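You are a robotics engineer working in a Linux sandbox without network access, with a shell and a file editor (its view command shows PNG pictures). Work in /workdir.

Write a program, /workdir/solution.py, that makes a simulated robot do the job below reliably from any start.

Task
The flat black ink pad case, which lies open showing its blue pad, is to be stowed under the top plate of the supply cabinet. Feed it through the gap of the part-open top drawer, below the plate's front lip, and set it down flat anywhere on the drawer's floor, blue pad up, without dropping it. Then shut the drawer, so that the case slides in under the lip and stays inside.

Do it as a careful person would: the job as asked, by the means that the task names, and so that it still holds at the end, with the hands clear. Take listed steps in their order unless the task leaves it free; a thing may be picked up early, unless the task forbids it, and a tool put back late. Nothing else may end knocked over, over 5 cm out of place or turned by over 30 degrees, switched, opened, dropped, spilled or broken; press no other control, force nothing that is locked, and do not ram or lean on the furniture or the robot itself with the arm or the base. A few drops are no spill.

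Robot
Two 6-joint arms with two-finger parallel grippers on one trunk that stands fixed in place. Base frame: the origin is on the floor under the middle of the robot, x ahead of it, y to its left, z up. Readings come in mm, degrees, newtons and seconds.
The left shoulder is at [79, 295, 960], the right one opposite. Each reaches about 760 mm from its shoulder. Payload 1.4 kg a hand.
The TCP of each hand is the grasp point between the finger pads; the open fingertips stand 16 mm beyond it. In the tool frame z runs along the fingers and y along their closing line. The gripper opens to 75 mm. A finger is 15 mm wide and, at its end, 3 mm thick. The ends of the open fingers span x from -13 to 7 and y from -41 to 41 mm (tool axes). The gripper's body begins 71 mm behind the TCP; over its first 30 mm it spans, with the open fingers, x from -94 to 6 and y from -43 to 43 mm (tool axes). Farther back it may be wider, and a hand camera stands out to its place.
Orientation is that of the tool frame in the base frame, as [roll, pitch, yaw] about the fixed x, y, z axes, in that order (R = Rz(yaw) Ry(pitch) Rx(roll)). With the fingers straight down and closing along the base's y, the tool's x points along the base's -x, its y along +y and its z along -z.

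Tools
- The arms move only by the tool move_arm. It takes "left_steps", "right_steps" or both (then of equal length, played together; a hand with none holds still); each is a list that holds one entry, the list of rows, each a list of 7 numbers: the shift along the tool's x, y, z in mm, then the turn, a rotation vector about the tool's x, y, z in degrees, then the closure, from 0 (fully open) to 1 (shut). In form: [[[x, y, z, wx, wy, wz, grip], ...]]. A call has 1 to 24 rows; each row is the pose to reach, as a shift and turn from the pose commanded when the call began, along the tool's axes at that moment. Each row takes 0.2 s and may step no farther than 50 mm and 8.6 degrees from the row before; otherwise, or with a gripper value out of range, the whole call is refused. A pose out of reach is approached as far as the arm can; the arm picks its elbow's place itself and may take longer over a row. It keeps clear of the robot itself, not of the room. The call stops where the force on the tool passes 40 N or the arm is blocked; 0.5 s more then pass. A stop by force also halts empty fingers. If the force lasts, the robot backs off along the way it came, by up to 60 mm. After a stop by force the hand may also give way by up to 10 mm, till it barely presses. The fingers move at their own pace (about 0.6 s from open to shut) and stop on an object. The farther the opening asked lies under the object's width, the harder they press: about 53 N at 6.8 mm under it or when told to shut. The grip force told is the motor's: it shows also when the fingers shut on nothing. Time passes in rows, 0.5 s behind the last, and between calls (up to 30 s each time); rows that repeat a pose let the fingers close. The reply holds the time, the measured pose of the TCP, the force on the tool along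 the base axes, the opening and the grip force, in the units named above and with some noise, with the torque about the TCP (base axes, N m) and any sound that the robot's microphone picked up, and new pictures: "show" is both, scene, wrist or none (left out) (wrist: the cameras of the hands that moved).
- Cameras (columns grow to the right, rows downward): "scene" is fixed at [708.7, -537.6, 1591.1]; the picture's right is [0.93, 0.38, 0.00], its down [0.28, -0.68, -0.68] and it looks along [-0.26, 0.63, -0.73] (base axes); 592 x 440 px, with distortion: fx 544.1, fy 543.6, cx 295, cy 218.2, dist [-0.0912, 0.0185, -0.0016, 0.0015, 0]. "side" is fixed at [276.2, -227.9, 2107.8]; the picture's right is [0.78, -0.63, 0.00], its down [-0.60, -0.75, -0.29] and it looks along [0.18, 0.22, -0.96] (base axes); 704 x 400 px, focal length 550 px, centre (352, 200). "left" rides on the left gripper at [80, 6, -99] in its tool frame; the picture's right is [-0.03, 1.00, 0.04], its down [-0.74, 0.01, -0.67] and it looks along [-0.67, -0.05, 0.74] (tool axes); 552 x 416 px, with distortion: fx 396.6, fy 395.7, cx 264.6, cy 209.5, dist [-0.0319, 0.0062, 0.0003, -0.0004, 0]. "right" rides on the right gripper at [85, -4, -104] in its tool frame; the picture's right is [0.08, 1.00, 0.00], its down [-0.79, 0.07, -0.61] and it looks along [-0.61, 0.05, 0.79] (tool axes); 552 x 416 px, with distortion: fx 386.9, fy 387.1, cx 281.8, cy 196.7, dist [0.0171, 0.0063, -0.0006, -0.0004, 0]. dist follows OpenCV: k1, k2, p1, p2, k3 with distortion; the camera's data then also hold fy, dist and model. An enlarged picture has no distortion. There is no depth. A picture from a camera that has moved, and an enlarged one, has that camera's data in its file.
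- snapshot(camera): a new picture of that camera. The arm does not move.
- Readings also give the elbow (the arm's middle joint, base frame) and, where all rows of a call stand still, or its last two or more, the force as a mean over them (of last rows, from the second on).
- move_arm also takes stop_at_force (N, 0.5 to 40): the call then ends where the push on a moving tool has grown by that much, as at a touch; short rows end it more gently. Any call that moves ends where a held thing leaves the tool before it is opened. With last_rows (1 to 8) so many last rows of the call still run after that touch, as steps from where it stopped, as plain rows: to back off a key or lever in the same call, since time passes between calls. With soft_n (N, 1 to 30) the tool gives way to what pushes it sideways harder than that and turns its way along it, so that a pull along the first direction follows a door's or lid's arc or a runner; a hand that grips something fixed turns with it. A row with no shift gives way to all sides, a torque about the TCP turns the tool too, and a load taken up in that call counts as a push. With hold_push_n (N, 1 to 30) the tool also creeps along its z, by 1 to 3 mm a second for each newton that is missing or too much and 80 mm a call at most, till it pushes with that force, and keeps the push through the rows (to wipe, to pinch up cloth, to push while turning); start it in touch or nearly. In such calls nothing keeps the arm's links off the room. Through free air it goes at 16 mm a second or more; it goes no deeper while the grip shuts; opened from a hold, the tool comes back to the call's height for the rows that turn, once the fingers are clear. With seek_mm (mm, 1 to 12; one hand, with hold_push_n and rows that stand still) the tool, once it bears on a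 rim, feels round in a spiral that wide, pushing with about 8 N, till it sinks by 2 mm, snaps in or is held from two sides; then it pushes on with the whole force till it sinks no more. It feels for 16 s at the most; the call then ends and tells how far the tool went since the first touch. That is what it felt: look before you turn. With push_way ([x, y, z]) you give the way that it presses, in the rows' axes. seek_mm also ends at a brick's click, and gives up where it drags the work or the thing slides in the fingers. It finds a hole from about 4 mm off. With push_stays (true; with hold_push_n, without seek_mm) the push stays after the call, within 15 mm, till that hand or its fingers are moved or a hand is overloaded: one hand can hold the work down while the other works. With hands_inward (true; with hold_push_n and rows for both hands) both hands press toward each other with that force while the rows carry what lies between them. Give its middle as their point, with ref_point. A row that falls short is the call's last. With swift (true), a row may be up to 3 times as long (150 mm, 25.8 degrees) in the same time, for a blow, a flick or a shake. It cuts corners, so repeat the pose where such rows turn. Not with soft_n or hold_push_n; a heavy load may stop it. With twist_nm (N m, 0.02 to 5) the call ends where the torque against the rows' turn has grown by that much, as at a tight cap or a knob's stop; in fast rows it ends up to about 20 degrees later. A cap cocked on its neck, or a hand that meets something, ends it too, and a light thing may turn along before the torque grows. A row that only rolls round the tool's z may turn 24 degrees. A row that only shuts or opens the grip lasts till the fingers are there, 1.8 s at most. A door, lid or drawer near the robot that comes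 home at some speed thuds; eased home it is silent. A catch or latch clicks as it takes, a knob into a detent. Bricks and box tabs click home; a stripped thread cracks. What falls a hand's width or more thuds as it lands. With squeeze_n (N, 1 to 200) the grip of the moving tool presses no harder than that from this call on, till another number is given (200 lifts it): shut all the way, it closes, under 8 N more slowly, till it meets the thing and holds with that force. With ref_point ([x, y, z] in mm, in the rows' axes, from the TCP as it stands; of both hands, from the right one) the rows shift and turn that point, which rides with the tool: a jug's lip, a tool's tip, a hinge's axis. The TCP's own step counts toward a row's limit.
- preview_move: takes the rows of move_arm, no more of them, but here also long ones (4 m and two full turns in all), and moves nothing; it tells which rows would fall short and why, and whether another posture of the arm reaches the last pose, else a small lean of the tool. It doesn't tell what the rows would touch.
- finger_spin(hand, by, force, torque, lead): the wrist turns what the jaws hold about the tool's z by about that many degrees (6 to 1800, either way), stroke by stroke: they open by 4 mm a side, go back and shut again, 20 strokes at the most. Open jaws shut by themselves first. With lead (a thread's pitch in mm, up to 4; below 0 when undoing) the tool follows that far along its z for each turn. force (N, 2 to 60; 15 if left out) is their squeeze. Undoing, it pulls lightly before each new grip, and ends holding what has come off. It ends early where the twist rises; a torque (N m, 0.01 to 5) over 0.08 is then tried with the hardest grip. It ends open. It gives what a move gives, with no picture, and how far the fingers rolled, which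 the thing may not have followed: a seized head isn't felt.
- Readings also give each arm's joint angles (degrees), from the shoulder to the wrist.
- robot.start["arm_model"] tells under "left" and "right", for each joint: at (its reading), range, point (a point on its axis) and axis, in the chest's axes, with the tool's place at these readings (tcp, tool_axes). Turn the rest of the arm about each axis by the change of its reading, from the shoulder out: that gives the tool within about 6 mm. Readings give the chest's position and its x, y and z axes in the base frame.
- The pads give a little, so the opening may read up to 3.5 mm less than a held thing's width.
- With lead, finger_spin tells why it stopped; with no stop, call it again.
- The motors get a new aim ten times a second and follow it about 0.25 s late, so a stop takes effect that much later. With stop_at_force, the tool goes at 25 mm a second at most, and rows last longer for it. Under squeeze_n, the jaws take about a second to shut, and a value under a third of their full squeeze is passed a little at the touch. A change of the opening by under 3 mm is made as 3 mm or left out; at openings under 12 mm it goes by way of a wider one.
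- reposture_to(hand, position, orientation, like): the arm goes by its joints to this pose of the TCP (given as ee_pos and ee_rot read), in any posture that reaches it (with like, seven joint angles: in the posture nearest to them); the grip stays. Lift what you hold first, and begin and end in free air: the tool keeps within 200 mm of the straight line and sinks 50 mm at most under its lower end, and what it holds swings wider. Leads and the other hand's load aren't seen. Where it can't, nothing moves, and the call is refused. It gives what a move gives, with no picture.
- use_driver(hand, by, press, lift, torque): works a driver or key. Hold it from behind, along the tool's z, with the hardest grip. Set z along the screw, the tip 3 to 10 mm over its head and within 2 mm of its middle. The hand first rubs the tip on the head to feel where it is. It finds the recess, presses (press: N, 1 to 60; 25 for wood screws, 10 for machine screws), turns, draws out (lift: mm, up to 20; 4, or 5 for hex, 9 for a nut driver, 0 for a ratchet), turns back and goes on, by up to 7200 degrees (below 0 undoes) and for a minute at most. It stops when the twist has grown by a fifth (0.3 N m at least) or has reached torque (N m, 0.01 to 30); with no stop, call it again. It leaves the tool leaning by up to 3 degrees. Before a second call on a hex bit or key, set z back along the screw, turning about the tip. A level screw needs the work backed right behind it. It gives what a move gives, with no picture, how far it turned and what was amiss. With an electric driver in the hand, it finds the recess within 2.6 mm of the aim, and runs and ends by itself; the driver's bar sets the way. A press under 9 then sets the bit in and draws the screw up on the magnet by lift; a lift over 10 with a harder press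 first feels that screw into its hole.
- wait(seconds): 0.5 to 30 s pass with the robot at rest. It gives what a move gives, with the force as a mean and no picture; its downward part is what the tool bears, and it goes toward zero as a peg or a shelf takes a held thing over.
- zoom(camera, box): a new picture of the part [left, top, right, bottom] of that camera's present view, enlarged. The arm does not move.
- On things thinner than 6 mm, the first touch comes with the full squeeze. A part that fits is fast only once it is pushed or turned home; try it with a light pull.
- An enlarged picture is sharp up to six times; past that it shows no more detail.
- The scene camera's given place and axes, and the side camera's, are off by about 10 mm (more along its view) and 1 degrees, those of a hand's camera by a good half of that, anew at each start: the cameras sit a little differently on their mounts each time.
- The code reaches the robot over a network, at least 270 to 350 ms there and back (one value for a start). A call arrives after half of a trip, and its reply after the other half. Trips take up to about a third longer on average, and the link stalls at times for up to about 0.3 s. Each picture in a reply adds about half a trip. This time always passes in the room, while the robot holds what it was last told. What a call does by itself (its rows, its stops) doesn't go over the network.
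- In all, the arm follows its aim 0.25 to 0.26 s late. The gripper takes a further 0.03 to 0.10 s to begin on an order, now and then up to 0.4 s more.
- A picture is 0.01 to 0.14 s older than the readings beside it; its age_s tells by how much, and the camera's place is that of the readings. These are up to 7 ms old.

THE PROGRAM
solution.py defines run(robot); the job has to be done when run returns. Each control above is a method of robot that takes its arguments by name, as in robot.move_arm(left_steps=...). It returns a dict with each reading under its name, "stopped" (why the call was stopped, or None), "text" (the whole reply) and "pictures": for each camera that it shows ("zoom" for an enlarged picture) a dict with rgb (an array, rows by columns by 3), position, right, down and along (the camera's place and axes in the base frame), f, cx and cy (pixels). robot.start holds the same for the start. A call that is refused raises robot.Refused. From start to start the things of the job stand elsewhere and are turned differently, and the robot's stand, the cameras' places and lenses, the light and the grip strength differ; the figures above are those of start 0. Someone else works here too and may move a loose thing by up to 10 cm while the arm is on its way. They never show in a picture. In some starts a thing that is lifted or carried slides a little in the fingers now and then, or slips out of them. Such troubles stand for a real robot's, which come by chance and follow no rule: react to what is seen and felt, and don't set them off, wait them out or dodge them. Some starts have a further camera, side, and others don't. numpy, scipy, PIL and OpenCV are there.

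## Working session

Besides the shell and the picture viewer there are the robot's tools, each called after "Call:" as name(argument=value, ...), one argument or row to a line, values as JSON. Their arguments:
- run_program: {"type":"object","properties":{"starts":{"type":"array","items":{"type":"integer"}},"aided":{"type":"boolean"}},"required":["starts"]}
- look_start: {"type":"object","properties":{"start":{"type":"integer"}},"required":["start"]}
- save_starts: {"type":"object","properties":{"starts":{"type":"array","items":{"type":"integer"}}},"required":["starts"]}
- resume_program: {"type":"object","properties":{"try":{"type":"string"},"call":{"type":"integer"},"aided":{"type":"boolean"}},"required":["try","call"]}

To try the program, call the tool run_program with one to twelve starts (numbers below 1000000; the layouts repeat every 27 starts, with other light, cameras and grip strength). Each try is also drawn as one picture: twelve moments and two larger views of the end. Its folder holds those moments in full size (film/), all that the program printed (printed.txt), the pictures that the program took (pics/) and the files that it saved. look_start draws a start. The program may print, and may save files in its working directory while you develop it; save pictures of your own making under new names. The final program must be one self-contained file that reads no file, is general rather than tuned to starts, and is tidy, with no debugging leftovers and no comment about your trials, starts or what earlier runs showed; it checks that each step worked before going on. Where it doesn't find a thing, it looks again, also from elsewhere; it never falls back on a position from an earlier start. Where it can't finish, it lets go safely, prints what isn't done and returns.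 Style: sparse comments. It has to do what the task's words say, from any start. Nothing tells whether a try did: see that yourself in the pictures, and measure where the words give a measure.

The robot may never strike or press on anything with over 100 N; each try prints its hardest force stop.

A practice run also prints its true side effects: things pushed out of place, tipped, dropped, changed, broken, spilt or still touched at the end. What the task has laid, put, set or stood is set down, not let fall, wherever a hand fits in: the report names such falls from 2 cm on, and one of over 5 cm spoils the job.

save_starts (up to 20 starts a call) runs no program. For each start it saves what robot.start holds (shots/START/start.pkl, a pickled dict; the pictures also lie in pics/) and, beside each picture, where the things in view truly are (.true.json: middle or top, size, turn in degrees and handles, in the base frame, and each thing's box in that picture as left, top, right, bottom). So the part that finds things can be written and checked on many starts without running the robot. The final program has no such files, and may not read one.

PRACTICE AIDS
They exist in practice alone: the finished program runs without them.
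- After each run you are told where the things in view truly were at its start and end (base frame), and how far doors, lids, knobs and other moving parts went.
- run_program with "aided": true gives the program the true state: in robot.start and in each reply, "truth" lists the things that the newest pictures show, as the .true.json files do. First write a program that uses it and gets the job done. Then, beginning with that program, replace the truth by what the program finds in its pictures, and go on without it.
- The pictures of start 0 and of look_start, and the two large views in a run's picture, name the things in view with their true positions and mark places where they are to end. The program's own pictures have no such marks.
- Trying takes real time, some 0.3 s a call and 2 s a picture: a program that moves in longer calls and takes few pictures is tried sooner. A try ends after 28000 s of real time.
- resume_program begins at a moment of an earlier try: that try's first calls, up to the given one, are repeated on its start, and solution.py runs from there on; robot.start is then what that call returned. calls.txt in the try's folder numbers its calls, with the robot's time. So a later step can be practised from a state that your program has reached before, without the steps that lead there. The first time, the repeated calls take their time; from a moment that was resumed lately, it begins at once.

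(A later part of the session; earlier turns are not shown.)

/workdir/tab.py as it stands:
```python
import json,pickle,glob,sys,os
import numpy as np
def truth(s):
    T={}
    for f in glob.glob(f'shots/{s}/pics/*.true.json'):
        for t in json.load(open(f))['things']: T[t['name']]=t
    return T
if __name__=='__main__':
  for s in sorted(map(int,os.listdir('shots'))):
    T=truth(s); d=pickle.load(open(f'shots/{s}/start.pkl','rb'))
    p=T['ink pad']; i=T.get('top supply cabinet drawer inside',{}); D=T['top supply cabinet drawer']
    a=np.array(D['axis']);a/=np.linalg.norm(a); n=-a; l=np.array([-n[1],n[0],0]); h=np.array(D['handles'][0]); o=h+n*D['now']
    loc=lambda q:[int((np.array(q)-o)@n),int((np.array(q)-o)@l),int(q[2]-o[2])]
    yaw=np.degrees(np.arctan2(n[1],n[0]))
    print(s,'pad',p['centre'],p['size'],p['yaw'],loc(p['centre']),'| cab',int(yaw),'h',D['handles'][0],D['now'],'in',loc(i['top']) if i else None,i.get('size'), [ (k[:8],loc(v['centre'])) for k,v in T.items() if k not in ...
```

View /workdir/pics/m_side0.png

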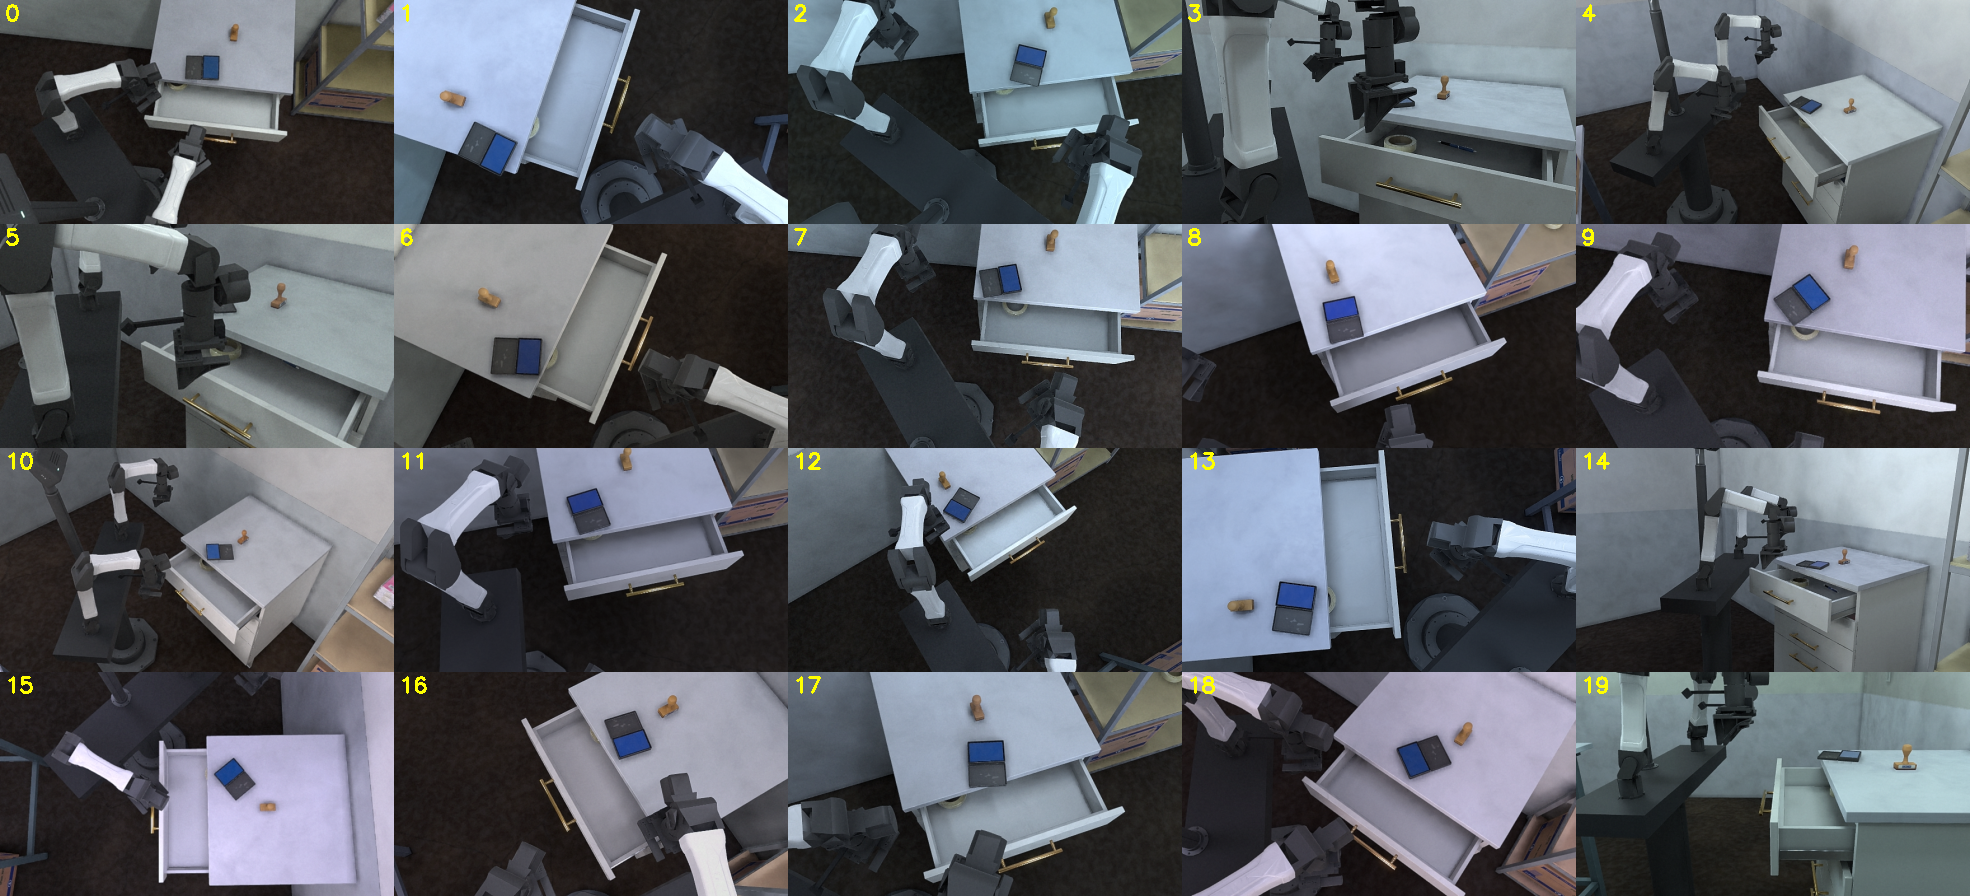

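```bash
cd /workdir; cat > solution.py <<'E'
import numpy as np, cv2, pickle
def proj(p,X):
    d=np.array(X)-p['position']; z=d@p['along']
    return p['cx']+p['f']*(d@p['right'])/z, p['cy']+p['f']*(d@p['down'])/z, z
def run(robot):
    print(robot.start['truth'])
    T={t['name']:t for t in robot.start['truth']}
    out={}
    for cam in ('scene','side'):
        p=robot.start['pictures'].get(cam)
        if p is None: continue
        u,v,z=proj(p,T['ink pad']['centre'])
        r=p['f']*110/z
        o=robot.zoom(camera=cam,box=[int(u-r),int(v-r*.7),int(u+r),int(v+r*.7)])
        print(o['text'], {k:v for k,v in o['pictures']['zoom'].items() if k!='rgb'},o['pictures']['zoom']['rgb'].shape)
        out[cam]=o
    pickle.dump(out,open('z.pkl','wb'))
E
```

```text
(no output)
```

Call:
run_program(
  starts=[19,17],
  aided=true,
)

```text
start 19: the program ran to its end; ended at 1 s after 2 calls; force stops 0; side effects: none; picture: runs/003_start19/film.png
truly, at the start (base frame, mm): ink pad middle [685.0, 21.0, 908.0], turned 75.0 degrees; top supply cabinet drawer inside top [735.0, -161.0, 762.0], turned -87.0 degrees; top supply cabinet drawer middle [669.0, -164.0, 780.0], slid to 175.1 (shut 0.0, open 475.0)
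truly, at the end (base frame, mm): ink pad middle [685.0, 21.0, 908.0], turned 75.0 degrees; top supply cabinet drawer inside top [735.0, -161.0, 762.0], turned -87.0 degrees; top supply cabinet drawer middle [669.0, -164.0, 780.0], slid to 175.1 (shut 0.0, open 475.0)
truly, parts that move: top supply cabinet drawer slides from 0 (shut) to 475 (open) mm: 175.1 at the start, 175.1 to 175.1 on the way, 175.1 at the end
[{'name': 'ink pad', 'centre': [685.0, 21.0, 908.0], 'size': [110.0, 144.0, 16.0], 'yaw': 75.0, 'tilt': 0, 'foot_top_z': [899.0, 916.0]}, {'name': 'top supply cabinet drawer inside', 'top': [735.0, -161.0, 762.0], 'size': [511.0, 486.0], 'yaw': -87.0}, {'name': 'top supply cabinet drawer', 'centre': [669.0, -164.0, 780.0], 'handles': [[425.0, -175.0, 798.0]], 'moves': 'slides', 'axis': [-1.0, -0.05, 0.0], 'now': 175.1, 'shut_open': [0.0, 475.0]}]
5.58 times; it has an f, cx and cy of its own {'position': array([ -94.5, -786.3, 1163.4]), 'right': array([ 0.7268, -0.6868,  0.    ]), 'down': array([-0.1811, -0.1916, -0.9646]), 'along': array([ 0.6625,  0.7011, -0.2636]), 'f': 3098.0, 'cx': 267.9, 'cy': 356.9, 'age_s': 0.053} (444, 592, 3)
5.19 times; it has an f, cx and cy of its own {'position': array([  539. , -1078.8,  1162.8]), 'right': array([0.9964, 0.0846, 0.    ]), 'down': array([ 0.0256, -0.3014, -0.9531]), 'along': array([-0.0806,  0.9497, -0.3025]), 'f': 2854.5, 'cx': -258.4, 'cy': 420.8, 'age_s': 0.056} (400, 704, 3)

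start 17: the program ran to its end; ended at 1 s after 2 calls; force stops 0; side effects: none; picture: runs/003_start17/film.png
truly, at the start (base frame, mm): ink pad middle [663.0, -148.0, 901.0], turned 117.0 degrees; top supply cabinet drawer inside top [704.0, -165.0, 755.0], turned -47.0 degrees; top supply cabinet drawer middle [655.0, -209.0, 774.0], slid to 204.5 (shut 0.0, open 475.0); roll of clear tape middle [577.0, -57.0, 767.0], turned 83.0 degrees
truly, at the end (base frame, mm): ink pad middle [663.0, -148.0, 901.0], turned 117.0 degrees; top supply cabinet drawer inside top [704.0, -165.0, 755.0], turned -47.0 degrees; top supply cabinet drawer middle [655.0, -209.0, 774.0], slid to 204.5 (shut 0.0, open 475.0); roll of clear tape middle [577.0, -57.0, 767.0], turned 83.0 degrees
truly, parts that move: top supply cabinet drawer slides from 0 (shut) to 475 (open) mm: 204.5 at the start, 204.5 to 204.5 on the way, 204.5 at the end
[{'name': 'ink pad', 'centre': [663.0, -148.0, 901.0], 'size': [110.0, 144.0, 16.0], 'yaw': 117.0, 'tilt': 0, 'foot_top_z': [893.0, 909.0]}, {'name': 'top supply cabinet drawer inside', 'top': [704.0, -165.0, 755.0], 'size': [511.0, 486.0], 'yaw': -47.0}, {'name': 'top supply cabinet drawer', 'centre': [655.0, -209.0, 774.0], 'handles': [[474.0, -375.0, 792.0]], 'moves': 'slides', 'axis': [-0.74, -0.68, 0.0], 'now': 204.5, 'shut_open': [0.0, 475.0]}, {'name': 'roll of clear tape', 'centre': [577.0, -57.0, 767.0], 'size': [106.0, 106.0, 24.0], 'yaw': 83.0, 'tilt': 0, 'foot_top_z': [755.0, 779.0]}]
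4.02 times; it has an f, cx and cy of its own {'position': array([ 649.1, -842.8, 1423.1]), 'right': array([0.9915, 0.1302, 0.    ]), 'down': array([ 0.0807, -0.6146, -0.7847]), 'along': array([-0.1021,  0.778 , -0.6199]), 'f': 2298.7, 'cx': 16.7, 'cy': 266.8, 'age_s': 0.063} (444, 592, 3)
4.26 times; it has an f, cx and cy of its own {'position': array([ 302.5, -304.4, 1709.1]), 'right': array([ 0.4176, -0.9086,  0.    ]), 'down': array([-0.8434, -0.3876, -0.372 ]), 'along': array([ 0.338 ,  0.1553, -0.9282]), 'f': 2338.3, 'cx': 332.9, 'cy': 370.2, 'age_s': 0.082} (400, 704, 3)
```

```bash
cd /workdir; ls runs/003_start19 runs/003_start19/pics; python3 -c "
import cv2,numpy as np,glob
ims=[cv2.imread(f) for f in sorted(glob.glob('runs/003_start*/pics/*zoom*.png'))]
ims=[cv2.copyMakeBorder(i,0,444-i.shape[0],0,704-i.shape[1],0) for i in ims]
m=np.vstack([np.hstack(ims[:2]),np.hstack(ims[2:])])
cv2.imwrite('pics/a.png',(255*(m/255.)**.7).astype(np.uint8))"
```

```text
runs/003_start19:
calls.txt
film
film.png
pics
printed.txt
solution.py
z.pkl

runs/003_start19/pics:
000_left.json
000_left.png
000_right.json
000_right.png
000_scene.json
000_scene.png
000_side.json
000_side.png
001_zoom.json
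001_zoom.png
002_zoom.json
002_zoom.png
```

View /workdir/pics/a.png

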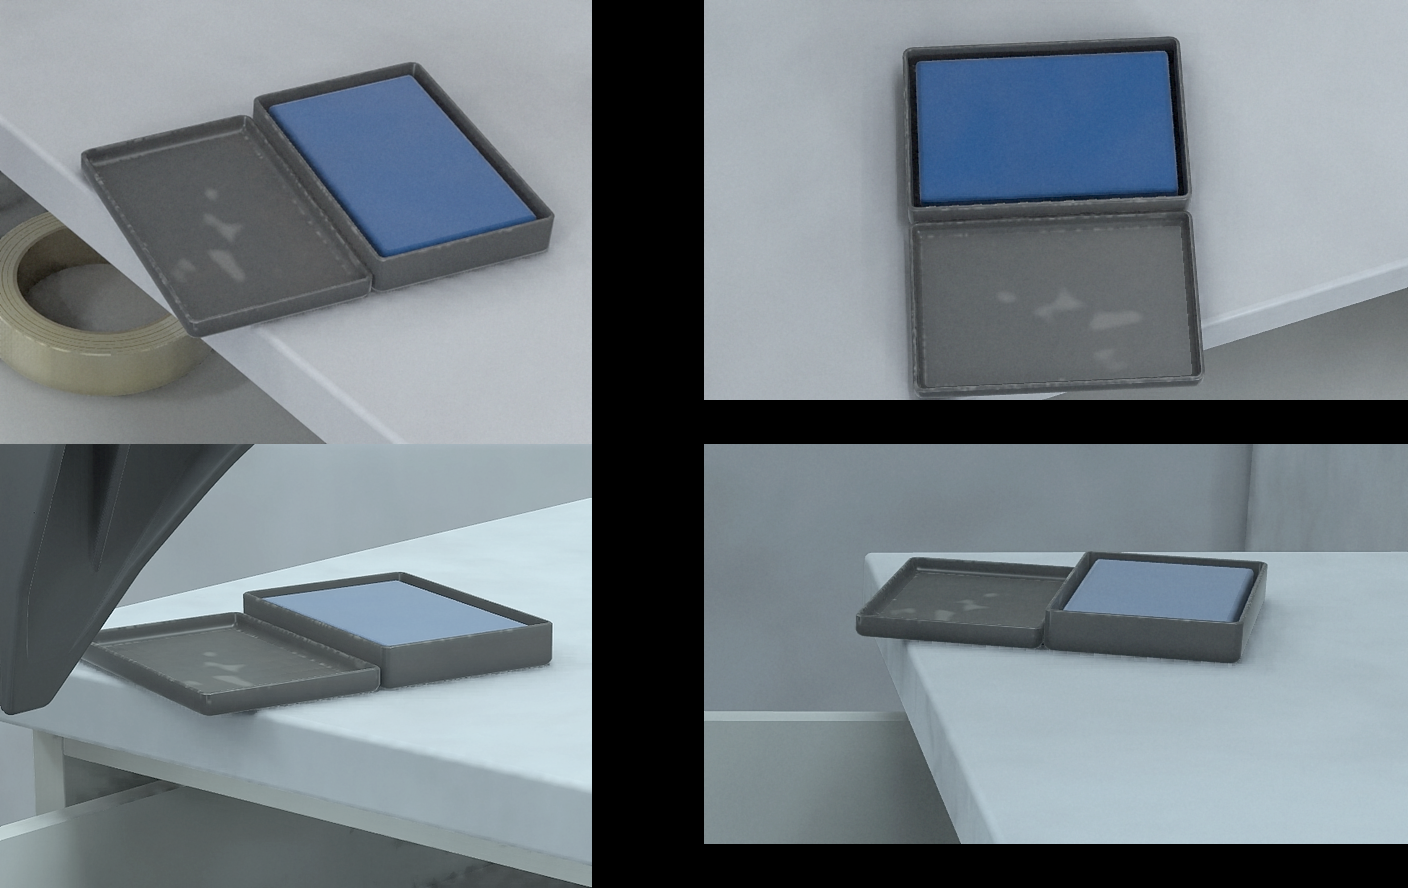

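Call:
save_starts(
  starts=[40,41,42,43,44,45,46,47,48,49,50,51,52,53,54,55,56,57,58,59],
)

```text
shots/40: start.pkl, pics/000_scene.true.json, pics/000_right.true.json, pics/000_left.true.json, pics/000_side.true.json
shots/41: start.pkl, pics/000_scene.true.json, pics/000_right.true.json, pics/000_left.true.json, pics/000_side.true.json
shots/42: start.pkl, pics/000_scene.true.json, pics/000_right.true.json, pics/000_left.true.json, pics/000_side.true.json
shots/43: start.pkl, pics/000_scene.true.json, pics/000_right.true.json, pics/000_left.true.json, pics/000_side.true.json
shots/44: start.pkl, pics/000_scene.true.json, pics/000_right.true.json, pics/000_left.true.json, pics/000_side.true.json
shots/45: start.pkl, pics/000_scene.true.json, pics/000_right.true.json, pics/000_left.true.json, pics/000_side.true.json
shots/46: start.pkl, pics/000_scene.true.json, pics/000_right.true.json, pics/000_left.true.json, pics/000_side.true.json
shots/47: start.pkl, pics/000_scene.true.json, pics/000_right.true.json, pics/000_left.true.json, pics/000_side.true.json
shots/48: start.pkl, pics/000_scene.true.json, pics/000_right.true.json, pics/000_left.true.json, pics/000_side.true.json
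shots/49: start.pkl, pics/000_scene.true.json, pics/000_right.true.json, pics/000_left.true.json, pics/000_side.true.json
shots/50: start.pkl, pics/000_scene.true.json, pics/000_right.true.json, pics/000_left.true.json, pics/000_side.true.json
shots/51: start.pkl, pics/000_scene.true.json, pics/000_right.true.json, pics/000_left.true.json, pics/000_side.true.json
shots/52: start.pkl, pics/000_scene.true.json, pics/000_right.true.json, pics/000_left.true.json, pics/000_side.true.json
shots/53: start.pkl, pics/000_scene.true.json, pics/000_right.true.json, pics/000_left.true.json, pics/000_side.true.json
shots/54: start.pkl, pics/000_scene.true.json, pics/000_right.true.json, pics/000_left.true.json, pics/000_side.true.json
shots/55: start.pkl, pics/000_scene.true.json, pics/000_right.true.json, pics/000_left.true.json, pics/000_side.true.json
shots/56: start.pkl, pics/000_scene.true.json, pics/000_right.true.json, pics/000_left.true.json, pics/000_side.true.json
shots/57: start.pkl, pics/000_scene.true.json, pics/000_right.true.json, pics/000_left.true.json, pics/000_side.true.json
shots/58: start.pkl, pics/000_scene.true.json, pics/000_right.true.json, pics/000_left.true.json, pics/000_side.true.json
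shots/59: start.pkl, pics/000_scene.true.json, pics/000_right.true.json, pics/000_left.true.json, pics/000_side.true.json
```

Call:
save_starts(
  starts=[60,61,62,63,64,65,66,67,68,69,70,71,72,73,74,75,76,77,78,79],
)

```text
shots/60: start.pkl, pics/000_scene.true.json, pics/000_right.true.json, pics/000_left.true.json, pics/000_side.true.json
shots/61: start.pkl, pics/000_scene.true.json, pics/000_right.true.json, pics/000_left.true.json, pics/000_side.true.json
shots/62: start.pkl, pics/000_scene.true.json, pics/000_right.true.json, pics/000_left.true.json, pics/000_side.true.json
shots/63: start.pkl, pics/000_scene.true.json, pics/000_right.true.json, pics/000_left.true.json, pics/000_side.true.json
shots/64: start.pkl, pics/000_scene.true.json, pics/000_right.true.json, pics/000_left.true.json, pics/000_side.true.json
shots/65: start.pkl, pics/000_scene.true.json, pics/000_right.true.json, pics/000_left.true.json, pics/000_side.true.json
shots/66: start.pkl, pics/000_scene.true.json, pics/000_right.true.json, pics/000_left.true.json, pics/000_side.true.json
shots/67: start.pkl, pics/000_scene.true.json, pics/000_right.true.json, pics/000_left.true.json, pics/000_side.true.json
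shots/68: start.pkl, pics/000_scene.true.json, pics/000_right.true.json, pics/000_left.true.json, pics/000_side.true.json
shots/69: start.pkl, pics/000_scene.true.json, pics/000_right.true.json, pics/000_left.true.json, pics/000_side.true.json
shots/70: start.pkl, pics/000_scene.true.json, pics/000_right.true.json, pics/000_left.true.json, pics/000_side.true.json
shots/71: start.pkl, pics/000_scene.true.json, pics/000_right.true.json, pics/000_left.true.json, pics/000_side.true.json
shots/72: start.pkl, pics/000_scene.true.json, pics/000_right.true.json, pics/000_left.true.json, pics/000_side.true.json
shots/73: start.pkl, pics/000_scene.true.json, pics/000_right.true.json, pics/000_left.true.json, pics/000_side.true.json
shots/74: start.pkl, pics/000_scene.true.json, pics/000_right.true.json, pics/000_left.true.json, pics/000_side.true.json
shots/75: start.pkl, pics/000_scene.true.json, pics/000_right.true.json, pics/000_left.true.json, pics/000_side.true.json
shots/76: start.pkl, pics/000_scene.true.json, pics/000_right.true.json, pics/000_left.true.json, pics/000_side.true.json
shots/77: start.pkl, pics/000_scene.true.json, pics/000_right.true.json, pics/000_left.true.json, pics/000_side.true.json
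shots/78: start.pkl, pics/000_scene.true.json, pics/000_right.true.json, pics/000_left.true.json, pics/000_side.true.json
shots/79: start.pkl, pics/000_scene.true.json, pics/000_right.true.json, pics/000_left.true.json, pics/000_side.true.json
```

Call:
save_starts(
  starts=[80,81,82,83,84,85,86,87,88,89,90,91,92,93,94,95,96,97,98,99],
)

```text
shots/80: start.pkl, pics/000_scene.true.json, pics/000_right.true.json, pics/000_left.true.json, pics/000_side.true.json
shots/81: start.pkl, pics/000_scene.true.json, pics/000_right.true.json, pics/000_left.true.json, pics/000_side.true.json
shots/82: start.pkl, pics/000_scene.true.json, pics/000_right.true.json, pics/000_left.true.json, pics/000_side.true.json
shots/83: start.pkl, pics/000_scene.true.json, pics/000_right.true.json, pics/000_left.true.json, pics/000_side.true.json
shots/84: start.pkl, pics/000_scene.true.json, pics/000_right.true.json, pics/000_left.true.json, pics/000_side.true.json
shots/85: start.pkl, pics/000_scene.true.json, pics/000_right.true.json, pics/000_left.true.json, pics/000_side.true.json
shots/86: start.pkl, pics/000_scene.true.json, pics/000_right.true.json, pics/000_left.true.json, pics/000_side.true.json
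shots/87: start.pkl, pics/000_scene.true.json, pics/000_right.true.json, pics/000_left.true.json, pics/000_side.true.json
shots/88: start.pkl, pics/000_scene.true.json, pics/000_right.true.json, pics/000_left.true.json, pics/000_side.true.json
shots/89: start.pkl, pics/000_scene.true.json, pics/000_right.true.json, pics/000_left.true.json, pics/000_side.true.json
shots/90: start.pkl, pics/000_scene.true.json, pics/000_right.true.json, pics/000_left.true.json, pics/000_side.true.json
shots/91: start.pkl, pics/000_scene.true.json, pics/000_right.true.json, pics/000_left.true.json, pics/000_side.true.json
shots/92: start.pkl, pics/000_scene.true.json, pics/000_right.true.json, pics/000_left.true.json, pics/000_side.true.json
shots/93: start.pkl, pics/000_scene.true.json, pics/000_right.true.json, pics/000_left.true.json, pics/000_side.true.json
shots/94: start.pkl, pics/000_scene.true.json, pics/000_right.true.json, pics/000_left.true.json, pics/000_side.true.json
shots/95: start.pkl, pics/000_scene.true.json, pics/000_right.true.json, pics/000_left.true.json, pics/000_side.true.json
shots/96: start.pkl, pics/000_scene.true.json, pics/000_right.true.json, pics/000_left.true.json, pics/000_side.true.json
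shots/97: start.pkl, pics/000_scene.true.json, pics/000_right.true.json, pics/000_left.true.json, pics/000_side.true.json
shots/98: start.pkl, pics/000_scene.true.json, pics/000_right.true.json, pics/000_left.true.json, pics/000_side.true.json
shots/99: start.pkl, pics/000_scene.true.json, pics/000_right.true.json, pics/000_left.true.json, pics/000_side.true.json
```

```bash
cd /workdir; cat > tab2.py <<'E'
from tab import *
rows=[]
for s in sorted(map(int,os.listdir('shots'))):
    T=truth(s); d=pickle.load(open(f'shots/{s}/start.pkl','rb'))
    p=T['ink pad']; D=T['top supply cabinet drawer']
    a=np.array(D['axis']);a/=np.linalg.norm(a); n=-a; l=np.array([-n[1],n[0],0]); h=np.array(D['handles'][0]); o=h+n*D['now']
    yaw=np.degrees(np.arctan2(n[1],n[0])); c=np.array(p['centre'])
    dl=np.hypot(c[0]-60,c[1]-300);dr=np.hypot(c[0]-60,c[1]+300)
    rows.append((s%27,f"{s}:c{yaw:.0f} L{dl:.0f} R{dr:.0f} o{D['now']:.0f}{'' if 'side' in d['pictures'] else '*'}", int((p['yaw']-yaw+180)%360-180)))
for k in range(27): print([r[2] for r in rows if r[0]==k][0],' | '.join(r[1] for r in rows if r[0]==k))
E
python3 tab2.py
```

```text
4 0:c45 L596 R761 o185 | 27:c45 L596 R761 o185 | 54:c-90 L927 R624 o185 | 81:c45 L666 R817 o162
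-96 1:c48 L459 R763 o211 | 28:c48 L462 R819 o169 | 55:c48 L459 R763 o185 | 82:c48 L462 R819 o222
67 2:c45 L565 R615 o201 | 29:c45 L619 R807 o185 | 56:c45 L588 R758 o218 | 83:c45 L565 R615 o202
43 3:c43 L439 R635 o199 | 30:c43 L439 R635 o168 | 57:c43 L532 R785 o215 | 84:c43 L532 R785 o214
22 4:c49 L535 R802 o168 | 31:c49 L451 R652 o155 | 58:c49 L451 R652 o159 | 85:c49 L504 R752 o196
-133 5:c41 L436 R626 o195 | 32:c41 L436 R626 o162 | 59:c41 L436 R626 o158 | 86:c-95 L1258 R806 o220
-68 6:c48 L460 R766 o212 | 33:c48 L460 R766 o185 | 60:c48 L460 R766 o198 | 87:c48 L460 R766 o217
14 7:c51 L456 R791 o185 | 34:c51 L456 R791 o185 | 61:c51 L492 R841 o154 | 88:c51 L456 R791 o218
83 8:c44 L602 R784 o185 | 35:c44 L563 R783 o203 | 62:c44 L563 R783 o218 | 89:c-91 L1161 R731 o185
45 9:c44 L556 R803 o185 | 36:c44 L508 R653 o200 | 63:c-46 L906 R813 o156 | 90:c44 L556 R803 o162
-129 10:c46 L592 R749 o185 | 37:c46 L635 R756 o153 | 64:c46 L592 R749 o185 | 91:c46 L576 R609 o185
97 11:c93 L459 R951 o175 | 38:c-87 L1072 R777 o206 | 65:c49 L453 R637 o213 | 92:c3 L798 R611 o203
-153 12:c88 L507 R1033 o196 | 39:c-47 L913 R910 o164 | 66:c43 L570 R748 o185 | 93:c43 L570 R748 o185
-12 13:c51 L512 R811 o219 | 40:c6 L725 R1186 o185 | 67:c51 L520 R762 o198 | 94:c6 L725 R1186 o185
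19 14:c45 L546 R578 o175 | 41:c-45 L686 R825 o220 | 68:c45 L628 R775 o195 | 95:c-90 L978 R650 o222
-141 15:c47 L547 R643 o216 | 42:c47 L522 R687 o216 | 69:c47 L648 R842 o185 | 96:c47 L648 R842 o172
-11 16:c-85 L935 R580 o199 | 43:c49 L564 R695 o162 | 70:c49 L639 R843 o185 | 97:c49 L654 R804 o185
74 17:c43 L751 R622 o204 | 44:c43 L656 R713 o166 | 71:c43 L656 R712 o159 | 98:c88 L570 R1031 o198
-121 18:c48 L622 R784 o185 | 45:c48 L575 R686 o185 | 72:c48 L649 R833 o154 | 99:c48 L649 R833 o150
72 19:c3 L684 R703 o175 | 46:c48 L561 R817 o175 | 73:c48 L490 R768 o208
-109 20:c51 L551 R779 o151 | 47:c51 L501 R678 o174 | 74:c51 L551 R779 o185
122 21:c-89 L1045 R749 o212 | 48:c-89 L1045 R749 o218 | 75:c45 L544 R822 o185
-135 22:c45 L553 R774 o213 | 49:c45 L553 R774 o211 | 76:c45 L553 R774 o185
-38 23:c-89 L966 R582 o212 | 50:c46 L644 R877 o185 | 77:c-89 L966 R582 o206
16 24:c47 L525 R774 o208 | 51:c47 L525 R774 o150 | 78:c47 L525 R774 o202
19 25:c84 L402 R797 o203 | 52:c39 L574 R731 o162 | 79:c39 L518 R631 o155
-120 26:c51 L471 R784 o197 | 53:c51 L462 R587 o202 | 80:c51 L462 R587 o199
```

Call:
look_start(
  start=39,
)

```text
time: 0.0
left_ee_pos: [350.9, 184.0, 967.8]
left_ee_rot: [179.9, 0.5, -179.9]
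left_ft_force: [0.9, -0.4, 0.3]
left_torque: [0.0, 0.01, 0.01]
left_width: 74.9
left_finger_force: 0.0
left_joint angles: [19.2, 17.7, 0.0, 86.8, 75.1, 90.2, 19.3]
left_elbow: [155.2, 266.9, 1212.1]
right_ee_pos: [303.4, -140.5, 967.3]
right_ee_rot: [179.4, 0.2, 179.9]
right_ft_force: [-0.3, -0.4, -0.2]
right_torque: [0.02, -0.02, -0.01]
right_width: 74.9
right_finger_force: 0.1
right_joint angles: [28.8, 12.0, 0.0, 94.2, 73.4, 89.6, 28.9]
right_elbow: [125.0, -263.9, 1218.0]
chest position: [0.1, -0.1, 960.0]
chest axes: [[1.0, 0.0, 0.0], [0.0, 1.0, 0.0], [0.0, 0.0, 1.0]]
pictures: runs/007_start39/pics/000_scene.png, runs/007_start39/pics/000_right.png, runs/007_start39/pics/000_left.png, runs/007_start39/pics/000_side.png
```

```bash
cd /workdir; cat > mont.py <<'E'
import cv2,numpy as np,sys
def mont(files,out,cols=2,size=(704,444),g=.8):
    ims=[]
    for f in files:
        i=cv2.imread(f) if isinstance(f,str) else f
        s=min(size[0]/i.shape[1],size[1]/i.shape[0]); i=cv2.resize(i,(min(size[0],int(i.shape[1]*s)),min(size[1],int(i.shape[0]*s))),interpolation=cv2.INTER_AREA)
        i=cv2.copyMakeBorder(i,0,size[1]-i.shape[0],0,size[0]-i.shape[1],0); i=(255*(i/255.)**g).astype(np.uint8)
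        if isinstance(f,str): cv2.putText(i,f[-34:],(4,14),0,.45,(0,255,255),1)
        ims.append(i)
    while len(ims)%cols: ims.append(ims[0]*0)
    cv2.imwrite(out,np.vstack([np.hstack(ims[i:i+cols]) for i in range(0,len(ims),cols)]))
if __name__=='__main__':
    mont(sys.argv[4:],'pics/a.png',int(sys.argv[1]),(int(sys.argv[2]),int(sys.argv[3])))
E
python3 mont.py 2 704 440 shots/39/pics/000_s{cene,ide}.png shots/63/pics/000_s{cene,ide}.png
```

```text
(no output)
```

View /workdir/pics/a.png

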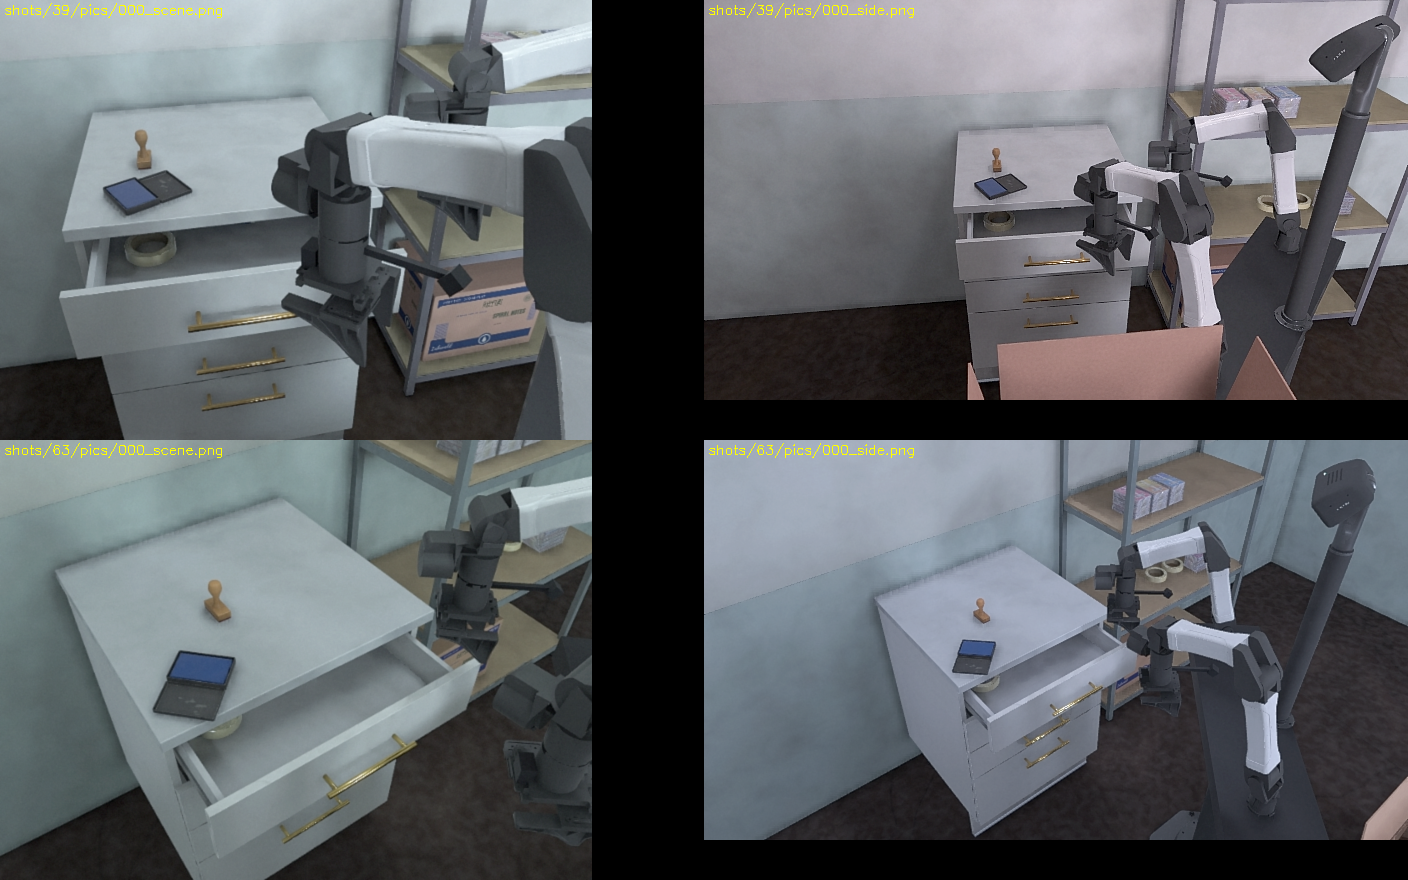

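```bash
cd /workdir; mkdir -p dev; cat > dev/k0.py <<'E'
import pickle,numpy as np
from scipy.spatial.transform import Rotation as Ro
for s in (0,1,27,39):
  d=pickle.load(open(f'shots/{s}/start.pkl','rb'))
  for h in ('left','right'):
    m=d['arm_model'][h];P=np.array(m['point']);A=np.array(m['axis']);T=np.array(m['tool_axes']).T;t=np.array(m['tcp'])
    a,b=A[5],A[6]; k=np.linalg.lstsq(np.c_[a,-b],P[6]-P[5],rcond=None)[0]; W=P[5]+k[0]*a
    r=np.cross(A[1],[0,0,1]); el=lambda v:np.degrees(np.arctan2(v[2],v@r))
    R=Ro.from_euler('xyz',d[h+'_ee_rot'],degrees=True).as_matrix(); c=d['pictures'][h]
    print(s,h,P[0],np.round([(P[1]-P[0])@r,np.linalg.norm(P[3]-P[1]),np.linalg.norm(P[4]-P[3]),np.linalg.norm(W-P[4]),(W-P[4])@a,(W-P[0])@A[1]],1),np.round(T.T@(t-W),1),
      np.round([el(P[3]-P[1])+m['at'][1],el(P[4]-P[3])-el(P[3]-P[1])+m['at'][3],el(np.cross(A[1],a)*np.sign(a@r))-el(P[4]-P[3])+m['at'][4]],2), np.round(R.T@(c['position']-d[h+'_ee_pos'])),np.round(R.T@c['along'],2),c['f'])
E
python3 dev/k0.py
cat > solution.py <<'E'
import numpy as np, cv2, pickle
def proj(p,X):
    d=np.array(X)-p['position']; z=d@p['along']
    return p['cx']+p['f']*(d@p['right'])/z, p['cy']+p['f']*(d@p['down'])/z, z
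def run(robot):
    out=[]
    p=robot.start['pictures']['side']
    print(p['position'])
    def shot(o):
        X=np.array(o['right_ee_pos'])
        for dz,rr in ((110,230),(25,90)):
            u,v,z=proj(p,X+[0,0,dz]); r=p['f']*rr/z
            z=robot.zoom(camera='side',box=[int(u-r*1.2),int(v-r*.68),int(u+r*1.2),int(v+r*.68)])
            out.append((o,z))
    o=robot.reposture_to(hand='right',position=[330,-480,1040],orientation=[180,0,180]);print(o['text']);shot(o)
    o=robot.move_arm(right_steps=[[[0,0,0,0,0,-8*i,0] for i in range(1,11)]]);print(o['text']);shot(o)
    o=robot.move_arm(right_steps=[[[0,0,0,0,0,0,1]]],show='wrist');print(o['text']);shot(o)
    print(robot.preview_move(right_steps=[[[0,0,10,0,0,0,1],[0,900,10,0,0,0,1]]]))
    pickle.dump(out,open('z.pkl','wb'))
E
```

```text
0 left [ 60.  300.  -40.9] [ 20.  264.  252.2  74.   -0.    0. ] [ 44.   -0.  166.3] [ 90.    13.76 -13.76] [ 80.   7. -98.] [-0.67 -0.05  0.74] 396.6
0 right [  60.  -300.   -40.9] [2.000e+01 2.640e+02 2.523e+02 7.400e+01 1.000e-01 1.000e-01] [ 44.   -0.  166.3] [ 89.99  13.77 -13.76] [  85.   -4. -104.] [-0.61  0.04  0.79] 386.9
1 left [ 60.  300.  -40.9] [ 1.990e+01  2.640e+02  2.523e+02  7.400e+01 -1.000e-01  0.000e+00] [ 44.   -0.  166.3] [ 89.99  13.77 -13.76] [  78.    7. -102.] [-0.54 -0.08  0.84] 360.7
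1 right [  60.  -300.   -40.9] [ 20.  264.  252.2  74.1  -0.    0. ] [ 44.    0.  166.3] [ 90.    13.78 -13.78] [ 77.  -3. -99.] [-0.65  0.03  0.76] 403.7
27 left [ 60.  300.  -40.9] [ 20.  263.9 252.3  74.   -0.    0. ] [ 44.   -0.  166.3] [ 90.01  13.78 -13.78] [  83.    4. -101.] [-0.57  0.01  0.82] 414.5
27 right [  60.  -300.   -40.9] [2.000e+01 2.639e+02 2.523e+02 7.400e+01 1.000e-01 0.000e+00] [ 44.    0.  166.3] [ 90.    13.77 -13.77] [ 83.  -7. -99.] [-0.65  0.11  0.75] 417.2
39 left [ 60.  300.  -40.9] [ 20.  264.  252.2  74.    0.   -0. ] [ 44.   -0.  166.3] [ 90.    13.78 -13.77] [  84.   15. -100.] [-0.63 -0.07  0.77] 368.6
39 right [  60.  -300.   -40.9] [ 2.000e+01  2.640e+02  2.522e+02  7.400e+01 -0.000e+00 -1.000e-01] [ 44.1   0.  166.3] [ 90.01  13.74 -13.75] [  80.   -3. -103.] [-0.54  0.11  0.84] 431.6
```

Call:
run_program(
  starts=[19],
  aided=true,
)

```text
start 19: the program crashed; ended at 0 s after 1 calls; force stops 0; side effects: none; picture: runs/008_start19/film.png
truly, at the start (base frame, mm): ink pad middle [685.0, 21.0, 908.0], turned 75.0 degrees; top supply cabinet drawer inside top [735.0, -161.0, 762.0], turned -87.0 degrees; top supply cabinet drawer middle [669.0, -164.0, 780.0], slid to 175.1 (shut 0.0, open 475.0)
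truly, at the end (base frame, mm): ink pad middle [685.0, 21.0, 908.0], turned 75.0 degrees; top supply cabinet drawer inside top [735.0, -161.0, 762.0], turned -87.0 degrees; top supply cabinet drawer middle [669.0, -164.0, 780.0], slid to 175.1 (shut 0.0, open 475.0)
truly, parts that move: top supply cabinet drawer slides from 0 (shut) to 475 (open) mm: 175.1 at the start, 175.1 to 175.1 on the way, 175.1 at the end
[  539.  -1078.8  1162.8]
Traceback (most recent call last):
  File "solution.py", line 15, in run
    o=robot.reposture_to(hand='right',position=[330,-480,1040],orientation=[180,0,180]);print(o['text']);shot(o)
Refused: it found no way there; nothing moved
```

```bash
cd /workdir; cat > dev/x_base.py <<'E'
import numpy as np, cv2, pickle
from scipy.spatial.transform import Rotation as Ro
def pose(R,p):
    T=np.eye(4);T[:3,:3]=R;T[:3,3]=p;return T
def rot(ax,d): return Ro.from_euler(ax,d,degrees=True).as_matrix()
def proj(p,X):
    d=np.array(X)-p['position']; z=d@p['along']
    return p['cx']+p['f']*(d@p['right'])/z, p['cy']+p['f']*(d@p['down'])/z, z
class Arm:
    def __init__(s,robot,h):
        s.r=robot;s.h=h;s.o=robot.start;s.C=s.M();s.g=0
    def M(s): return pose(rot('xyz',s.o[s.h+'_ee_rot']),s.o[s.h+'_ee_pos'])
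    def go(s,T,g=None,step=30,turn=7,hold=0,tag='',**k):
        if g is not None: s.g=g
        D=np.linalg.inv(s.C)@T; w=Ro.from_matrix(D[:3,:3]).as_rotvec(degrees=True)
        n=int(max(1,np.ceil(np.linalg.norm(D[:3,3])/step),np.ceil(np.linalg.norm(w)/turn)))
        rows=[[*map(float,np.r_[D[:3,3],w]*min(i,n)/n),s.g] for i in range(1,n+1+hold)]
        s.o=s.r.move_arm(**{s.h+'_steps':[rows]},**k); s.C=T.copy(); s.rep(tag); return s.o
    def rep(s,tag=''):
        M=s.M();o=s.o;h=s.h
        print(tag,'t',o['time'],'pos',M[:3,3],'err',np.round(M[:3,3]-s.C[:3,3],1),np.round(Ro.from_matrix(M[:3,:3]@s.C[:3,:3].T).as_rotvec(degrees=True),1),'F',o[h+'_ft_force'],'w',o[h+'_width'],o[h+'_finger_force'],o['stopped'])
E
cat dev/x_base.py - > solution.py <<'E'
def run(robot):
    out=[]
    p=robot.start['pictures']['side']
    a=Arm(robot,'right')
    def shot(o):
        X=np.array(o['right_ee_pos'])
        for dz,rr in ((110,260),(30,100)):
            u,v,z=proj(p,X+[0,0,dz]-30*a.M()[:3,0]); r=p['f']*rr/z
            z=robot.zoom(camera='side',box=[int(u-r*1.2),int(v-r*.68),int(u+r*1.2),int(v+r*.68)])
            out.append((o,z))
    o=a.go(pose(rot('xyz',[180,0,180]),[380,-480,1000]));print(o['text']);shot(o)
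    o=a.go(pose(rot('xyz',[180,0,90]),[440,-480,1000]));shot(o)
    o=a.go(a.C,g=1,show='wrist');shot(o)
    for d in ([1,0,0],)*8+([-1,0,0],)*10+([0,1,0],)*8+([0,-1,0],)*10+([0,0,1],)*6+([0,0,-1],)*10:
        T=a.C.copy();T[:3,3]+=np.array(d)*1.5;a.go(T,tag=d)
    print(robot.preview_move(right_steps=[[[0,0,10,0,0,0,1],[0,900,10,0,0,0,1]]]))
    pickle.dump(out,open('z.pkl','wb'))
E
```

```text
(no output)
```

Call:
run_program(
  starts=[19],
  aided=true,
)

```text
start 19: the program crashed; ended at 3 s after 2 calls; force stops 0; side effects: none; picture: runs/009_start19/film.png
truly, at the start (base frame, mm): ink pad middle [685.0, 21.0, 908.0], turned 75.0 degrees; top supply cabinet drawer inside top [735.0, -161.0, 762.0], turned -87.0 degrees; top supply cabinet drawer middle [669.0, -164.0, 780.0], slid to 175.1 (shut 0.0, open 475.0)
truly, at the end (base frame, mm): ink pad middle [685.0, 21.0, 908.0], turned 75.0 degrees; top supply cabinet drawer inside top [735.0, -161.0, 762.0], turned -87.0 degrees; top supply cabinet drawer middle [669.0, -164.0, 780.0], slid to 175.1 (shut 0.0, open 475.0)
truly, parts that move: top supply cabinet drawer slides from 0 (shut) to 475 (open) mm: 175.1 at the start, 175.1 to 175.1 on the way, 175.1 at the end
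 t 2.5 pos [ 377.  -469.7 1000.4] err [-3.  10.3  0.4] [-0.2 -0.4 -0.5] F [-6.8, 2.6, -3.1] w 75.0 0.0 None
time: 2.5
left_ee_pos: [272.2, 23.7, 965.4]
left_ee_rot: [-179.9, 0.4, 179.7]
left_ft_force: [0.2, 0.4, -0.4]
left_torque: [-0.01, -0.01, -0.03]
left_width: 75.0
left_finger_force: 0.0
left_joint angles: [47.3, 23.0, 0.0, 80.0, 76.6, 90.2, 47.0]
left_elbow: [143.9, 208.9, 1203.0]
right_ee_pos: [377.0, -469.7, 1000.4]
right_ee_rot: [-179.8, 0.4, 179.5]
right_ft_force: [-6.8, 2.6, -3.1]
right_torque: [-0.04, -0.03, -0.08]
right_width: 75.0
right_finger_force: 0.0
right_joint angles: [-25.2, 29.6, 0.0, 62.4, 87.6, 90.1, -24.7]
right_elbow: [196.0, -364.0, 1189.8]
right hand out of reach, approached as far as the arm can: row 9 (row 9: joint 4 at its end (1 is at the shoulder); short by 10.0 mm and 0.0 degrees)
right joints allow a turn about the tool's z of: [150.0, -90.0]
chest position: [0.1, 0.1, 960.0]
chest axes: [[1.0, 0.0, 0.0], [0.0, 1.0, 0.0], [0.0, 0.0, 1.0]]
Traceback (most recent call last):
  File "solution.py", line 32, in run
    o=a.go(pose(rot('xyz',[180,0,180]),[380,-480,1000]));print(o['text']);shot(o)
                                                                          ~~~~^^^
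  File "solution.py", line 30, in shot
    z=robot.zoom(camera='side',box=[int(u-r*1.2),int(v-r*.68),int(u+r*1.2),int(v+r*.68)])
Refused: -4 is not a number from 0 to 704
```

```bash
cd /workdir; cat >> dev/x_base.py <<'E'
def zoomat(robot,cam,p,X,rr,asp=1.33):
    u,v,z=proj(p,X); r=p['f']*rr/z; H,W=p['rgb'].shape[:2]
    return robot.zoom(camera=cam,box=[int(np.clip(u-r*asp,0,W-8)),int(np.clip(v-r,0,H-8)),int(np.clip(u+r*asp,8,W)),int(np.clip(v+r,8,H))])
E
cat dev/x_base.py - > solution.py <<'E'
def run(robot):
    out=[]
    p=robot.start['pictures']['side']
    a=Arm(robot,'right')
    X=a.M()[:3,3]-44*a.M()[:3,0]+[0,0,15]; d=X-p['position']; az=np.degrees(np.arctan2(d[1],d[0])); print(p['position'],az)
    def shot(o):
        X=np.array(o['right_ee_pos'])
        for dz,rr in ((130,180),(45,75)):
            out.append((o,zoomat(robot,'side',p,X+[0,0,dz]-20*a.M()[:3,0],rr,1.76)))
    for y,g in ((az+90,0),(az+180,0),(az+180,1)):
        R=rot('xyz',[180,0,y]);o=a.go(pose(R,X+44*R[:,0]),g=g,show='wrist');shot(o)
    for d in ([1,0,0],)*5+([-1,0,0],)*7+([0,1,0],)*5+([0,-1,0],)*7+([0,0,-1],)*5+([0,0,1],)*7:
        T=a.C.copy();T[:3,3]+=np.array(d)*2;a.go(T,tag=d)
    print(robot.preview_move(right_steps=[[[0,0,10,0,0,0,1],[0,900,10,0,0,0,1]]]))
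    pickle.dump(out,open('z.pkl','wb'))
E
```

```text
(no output)
```

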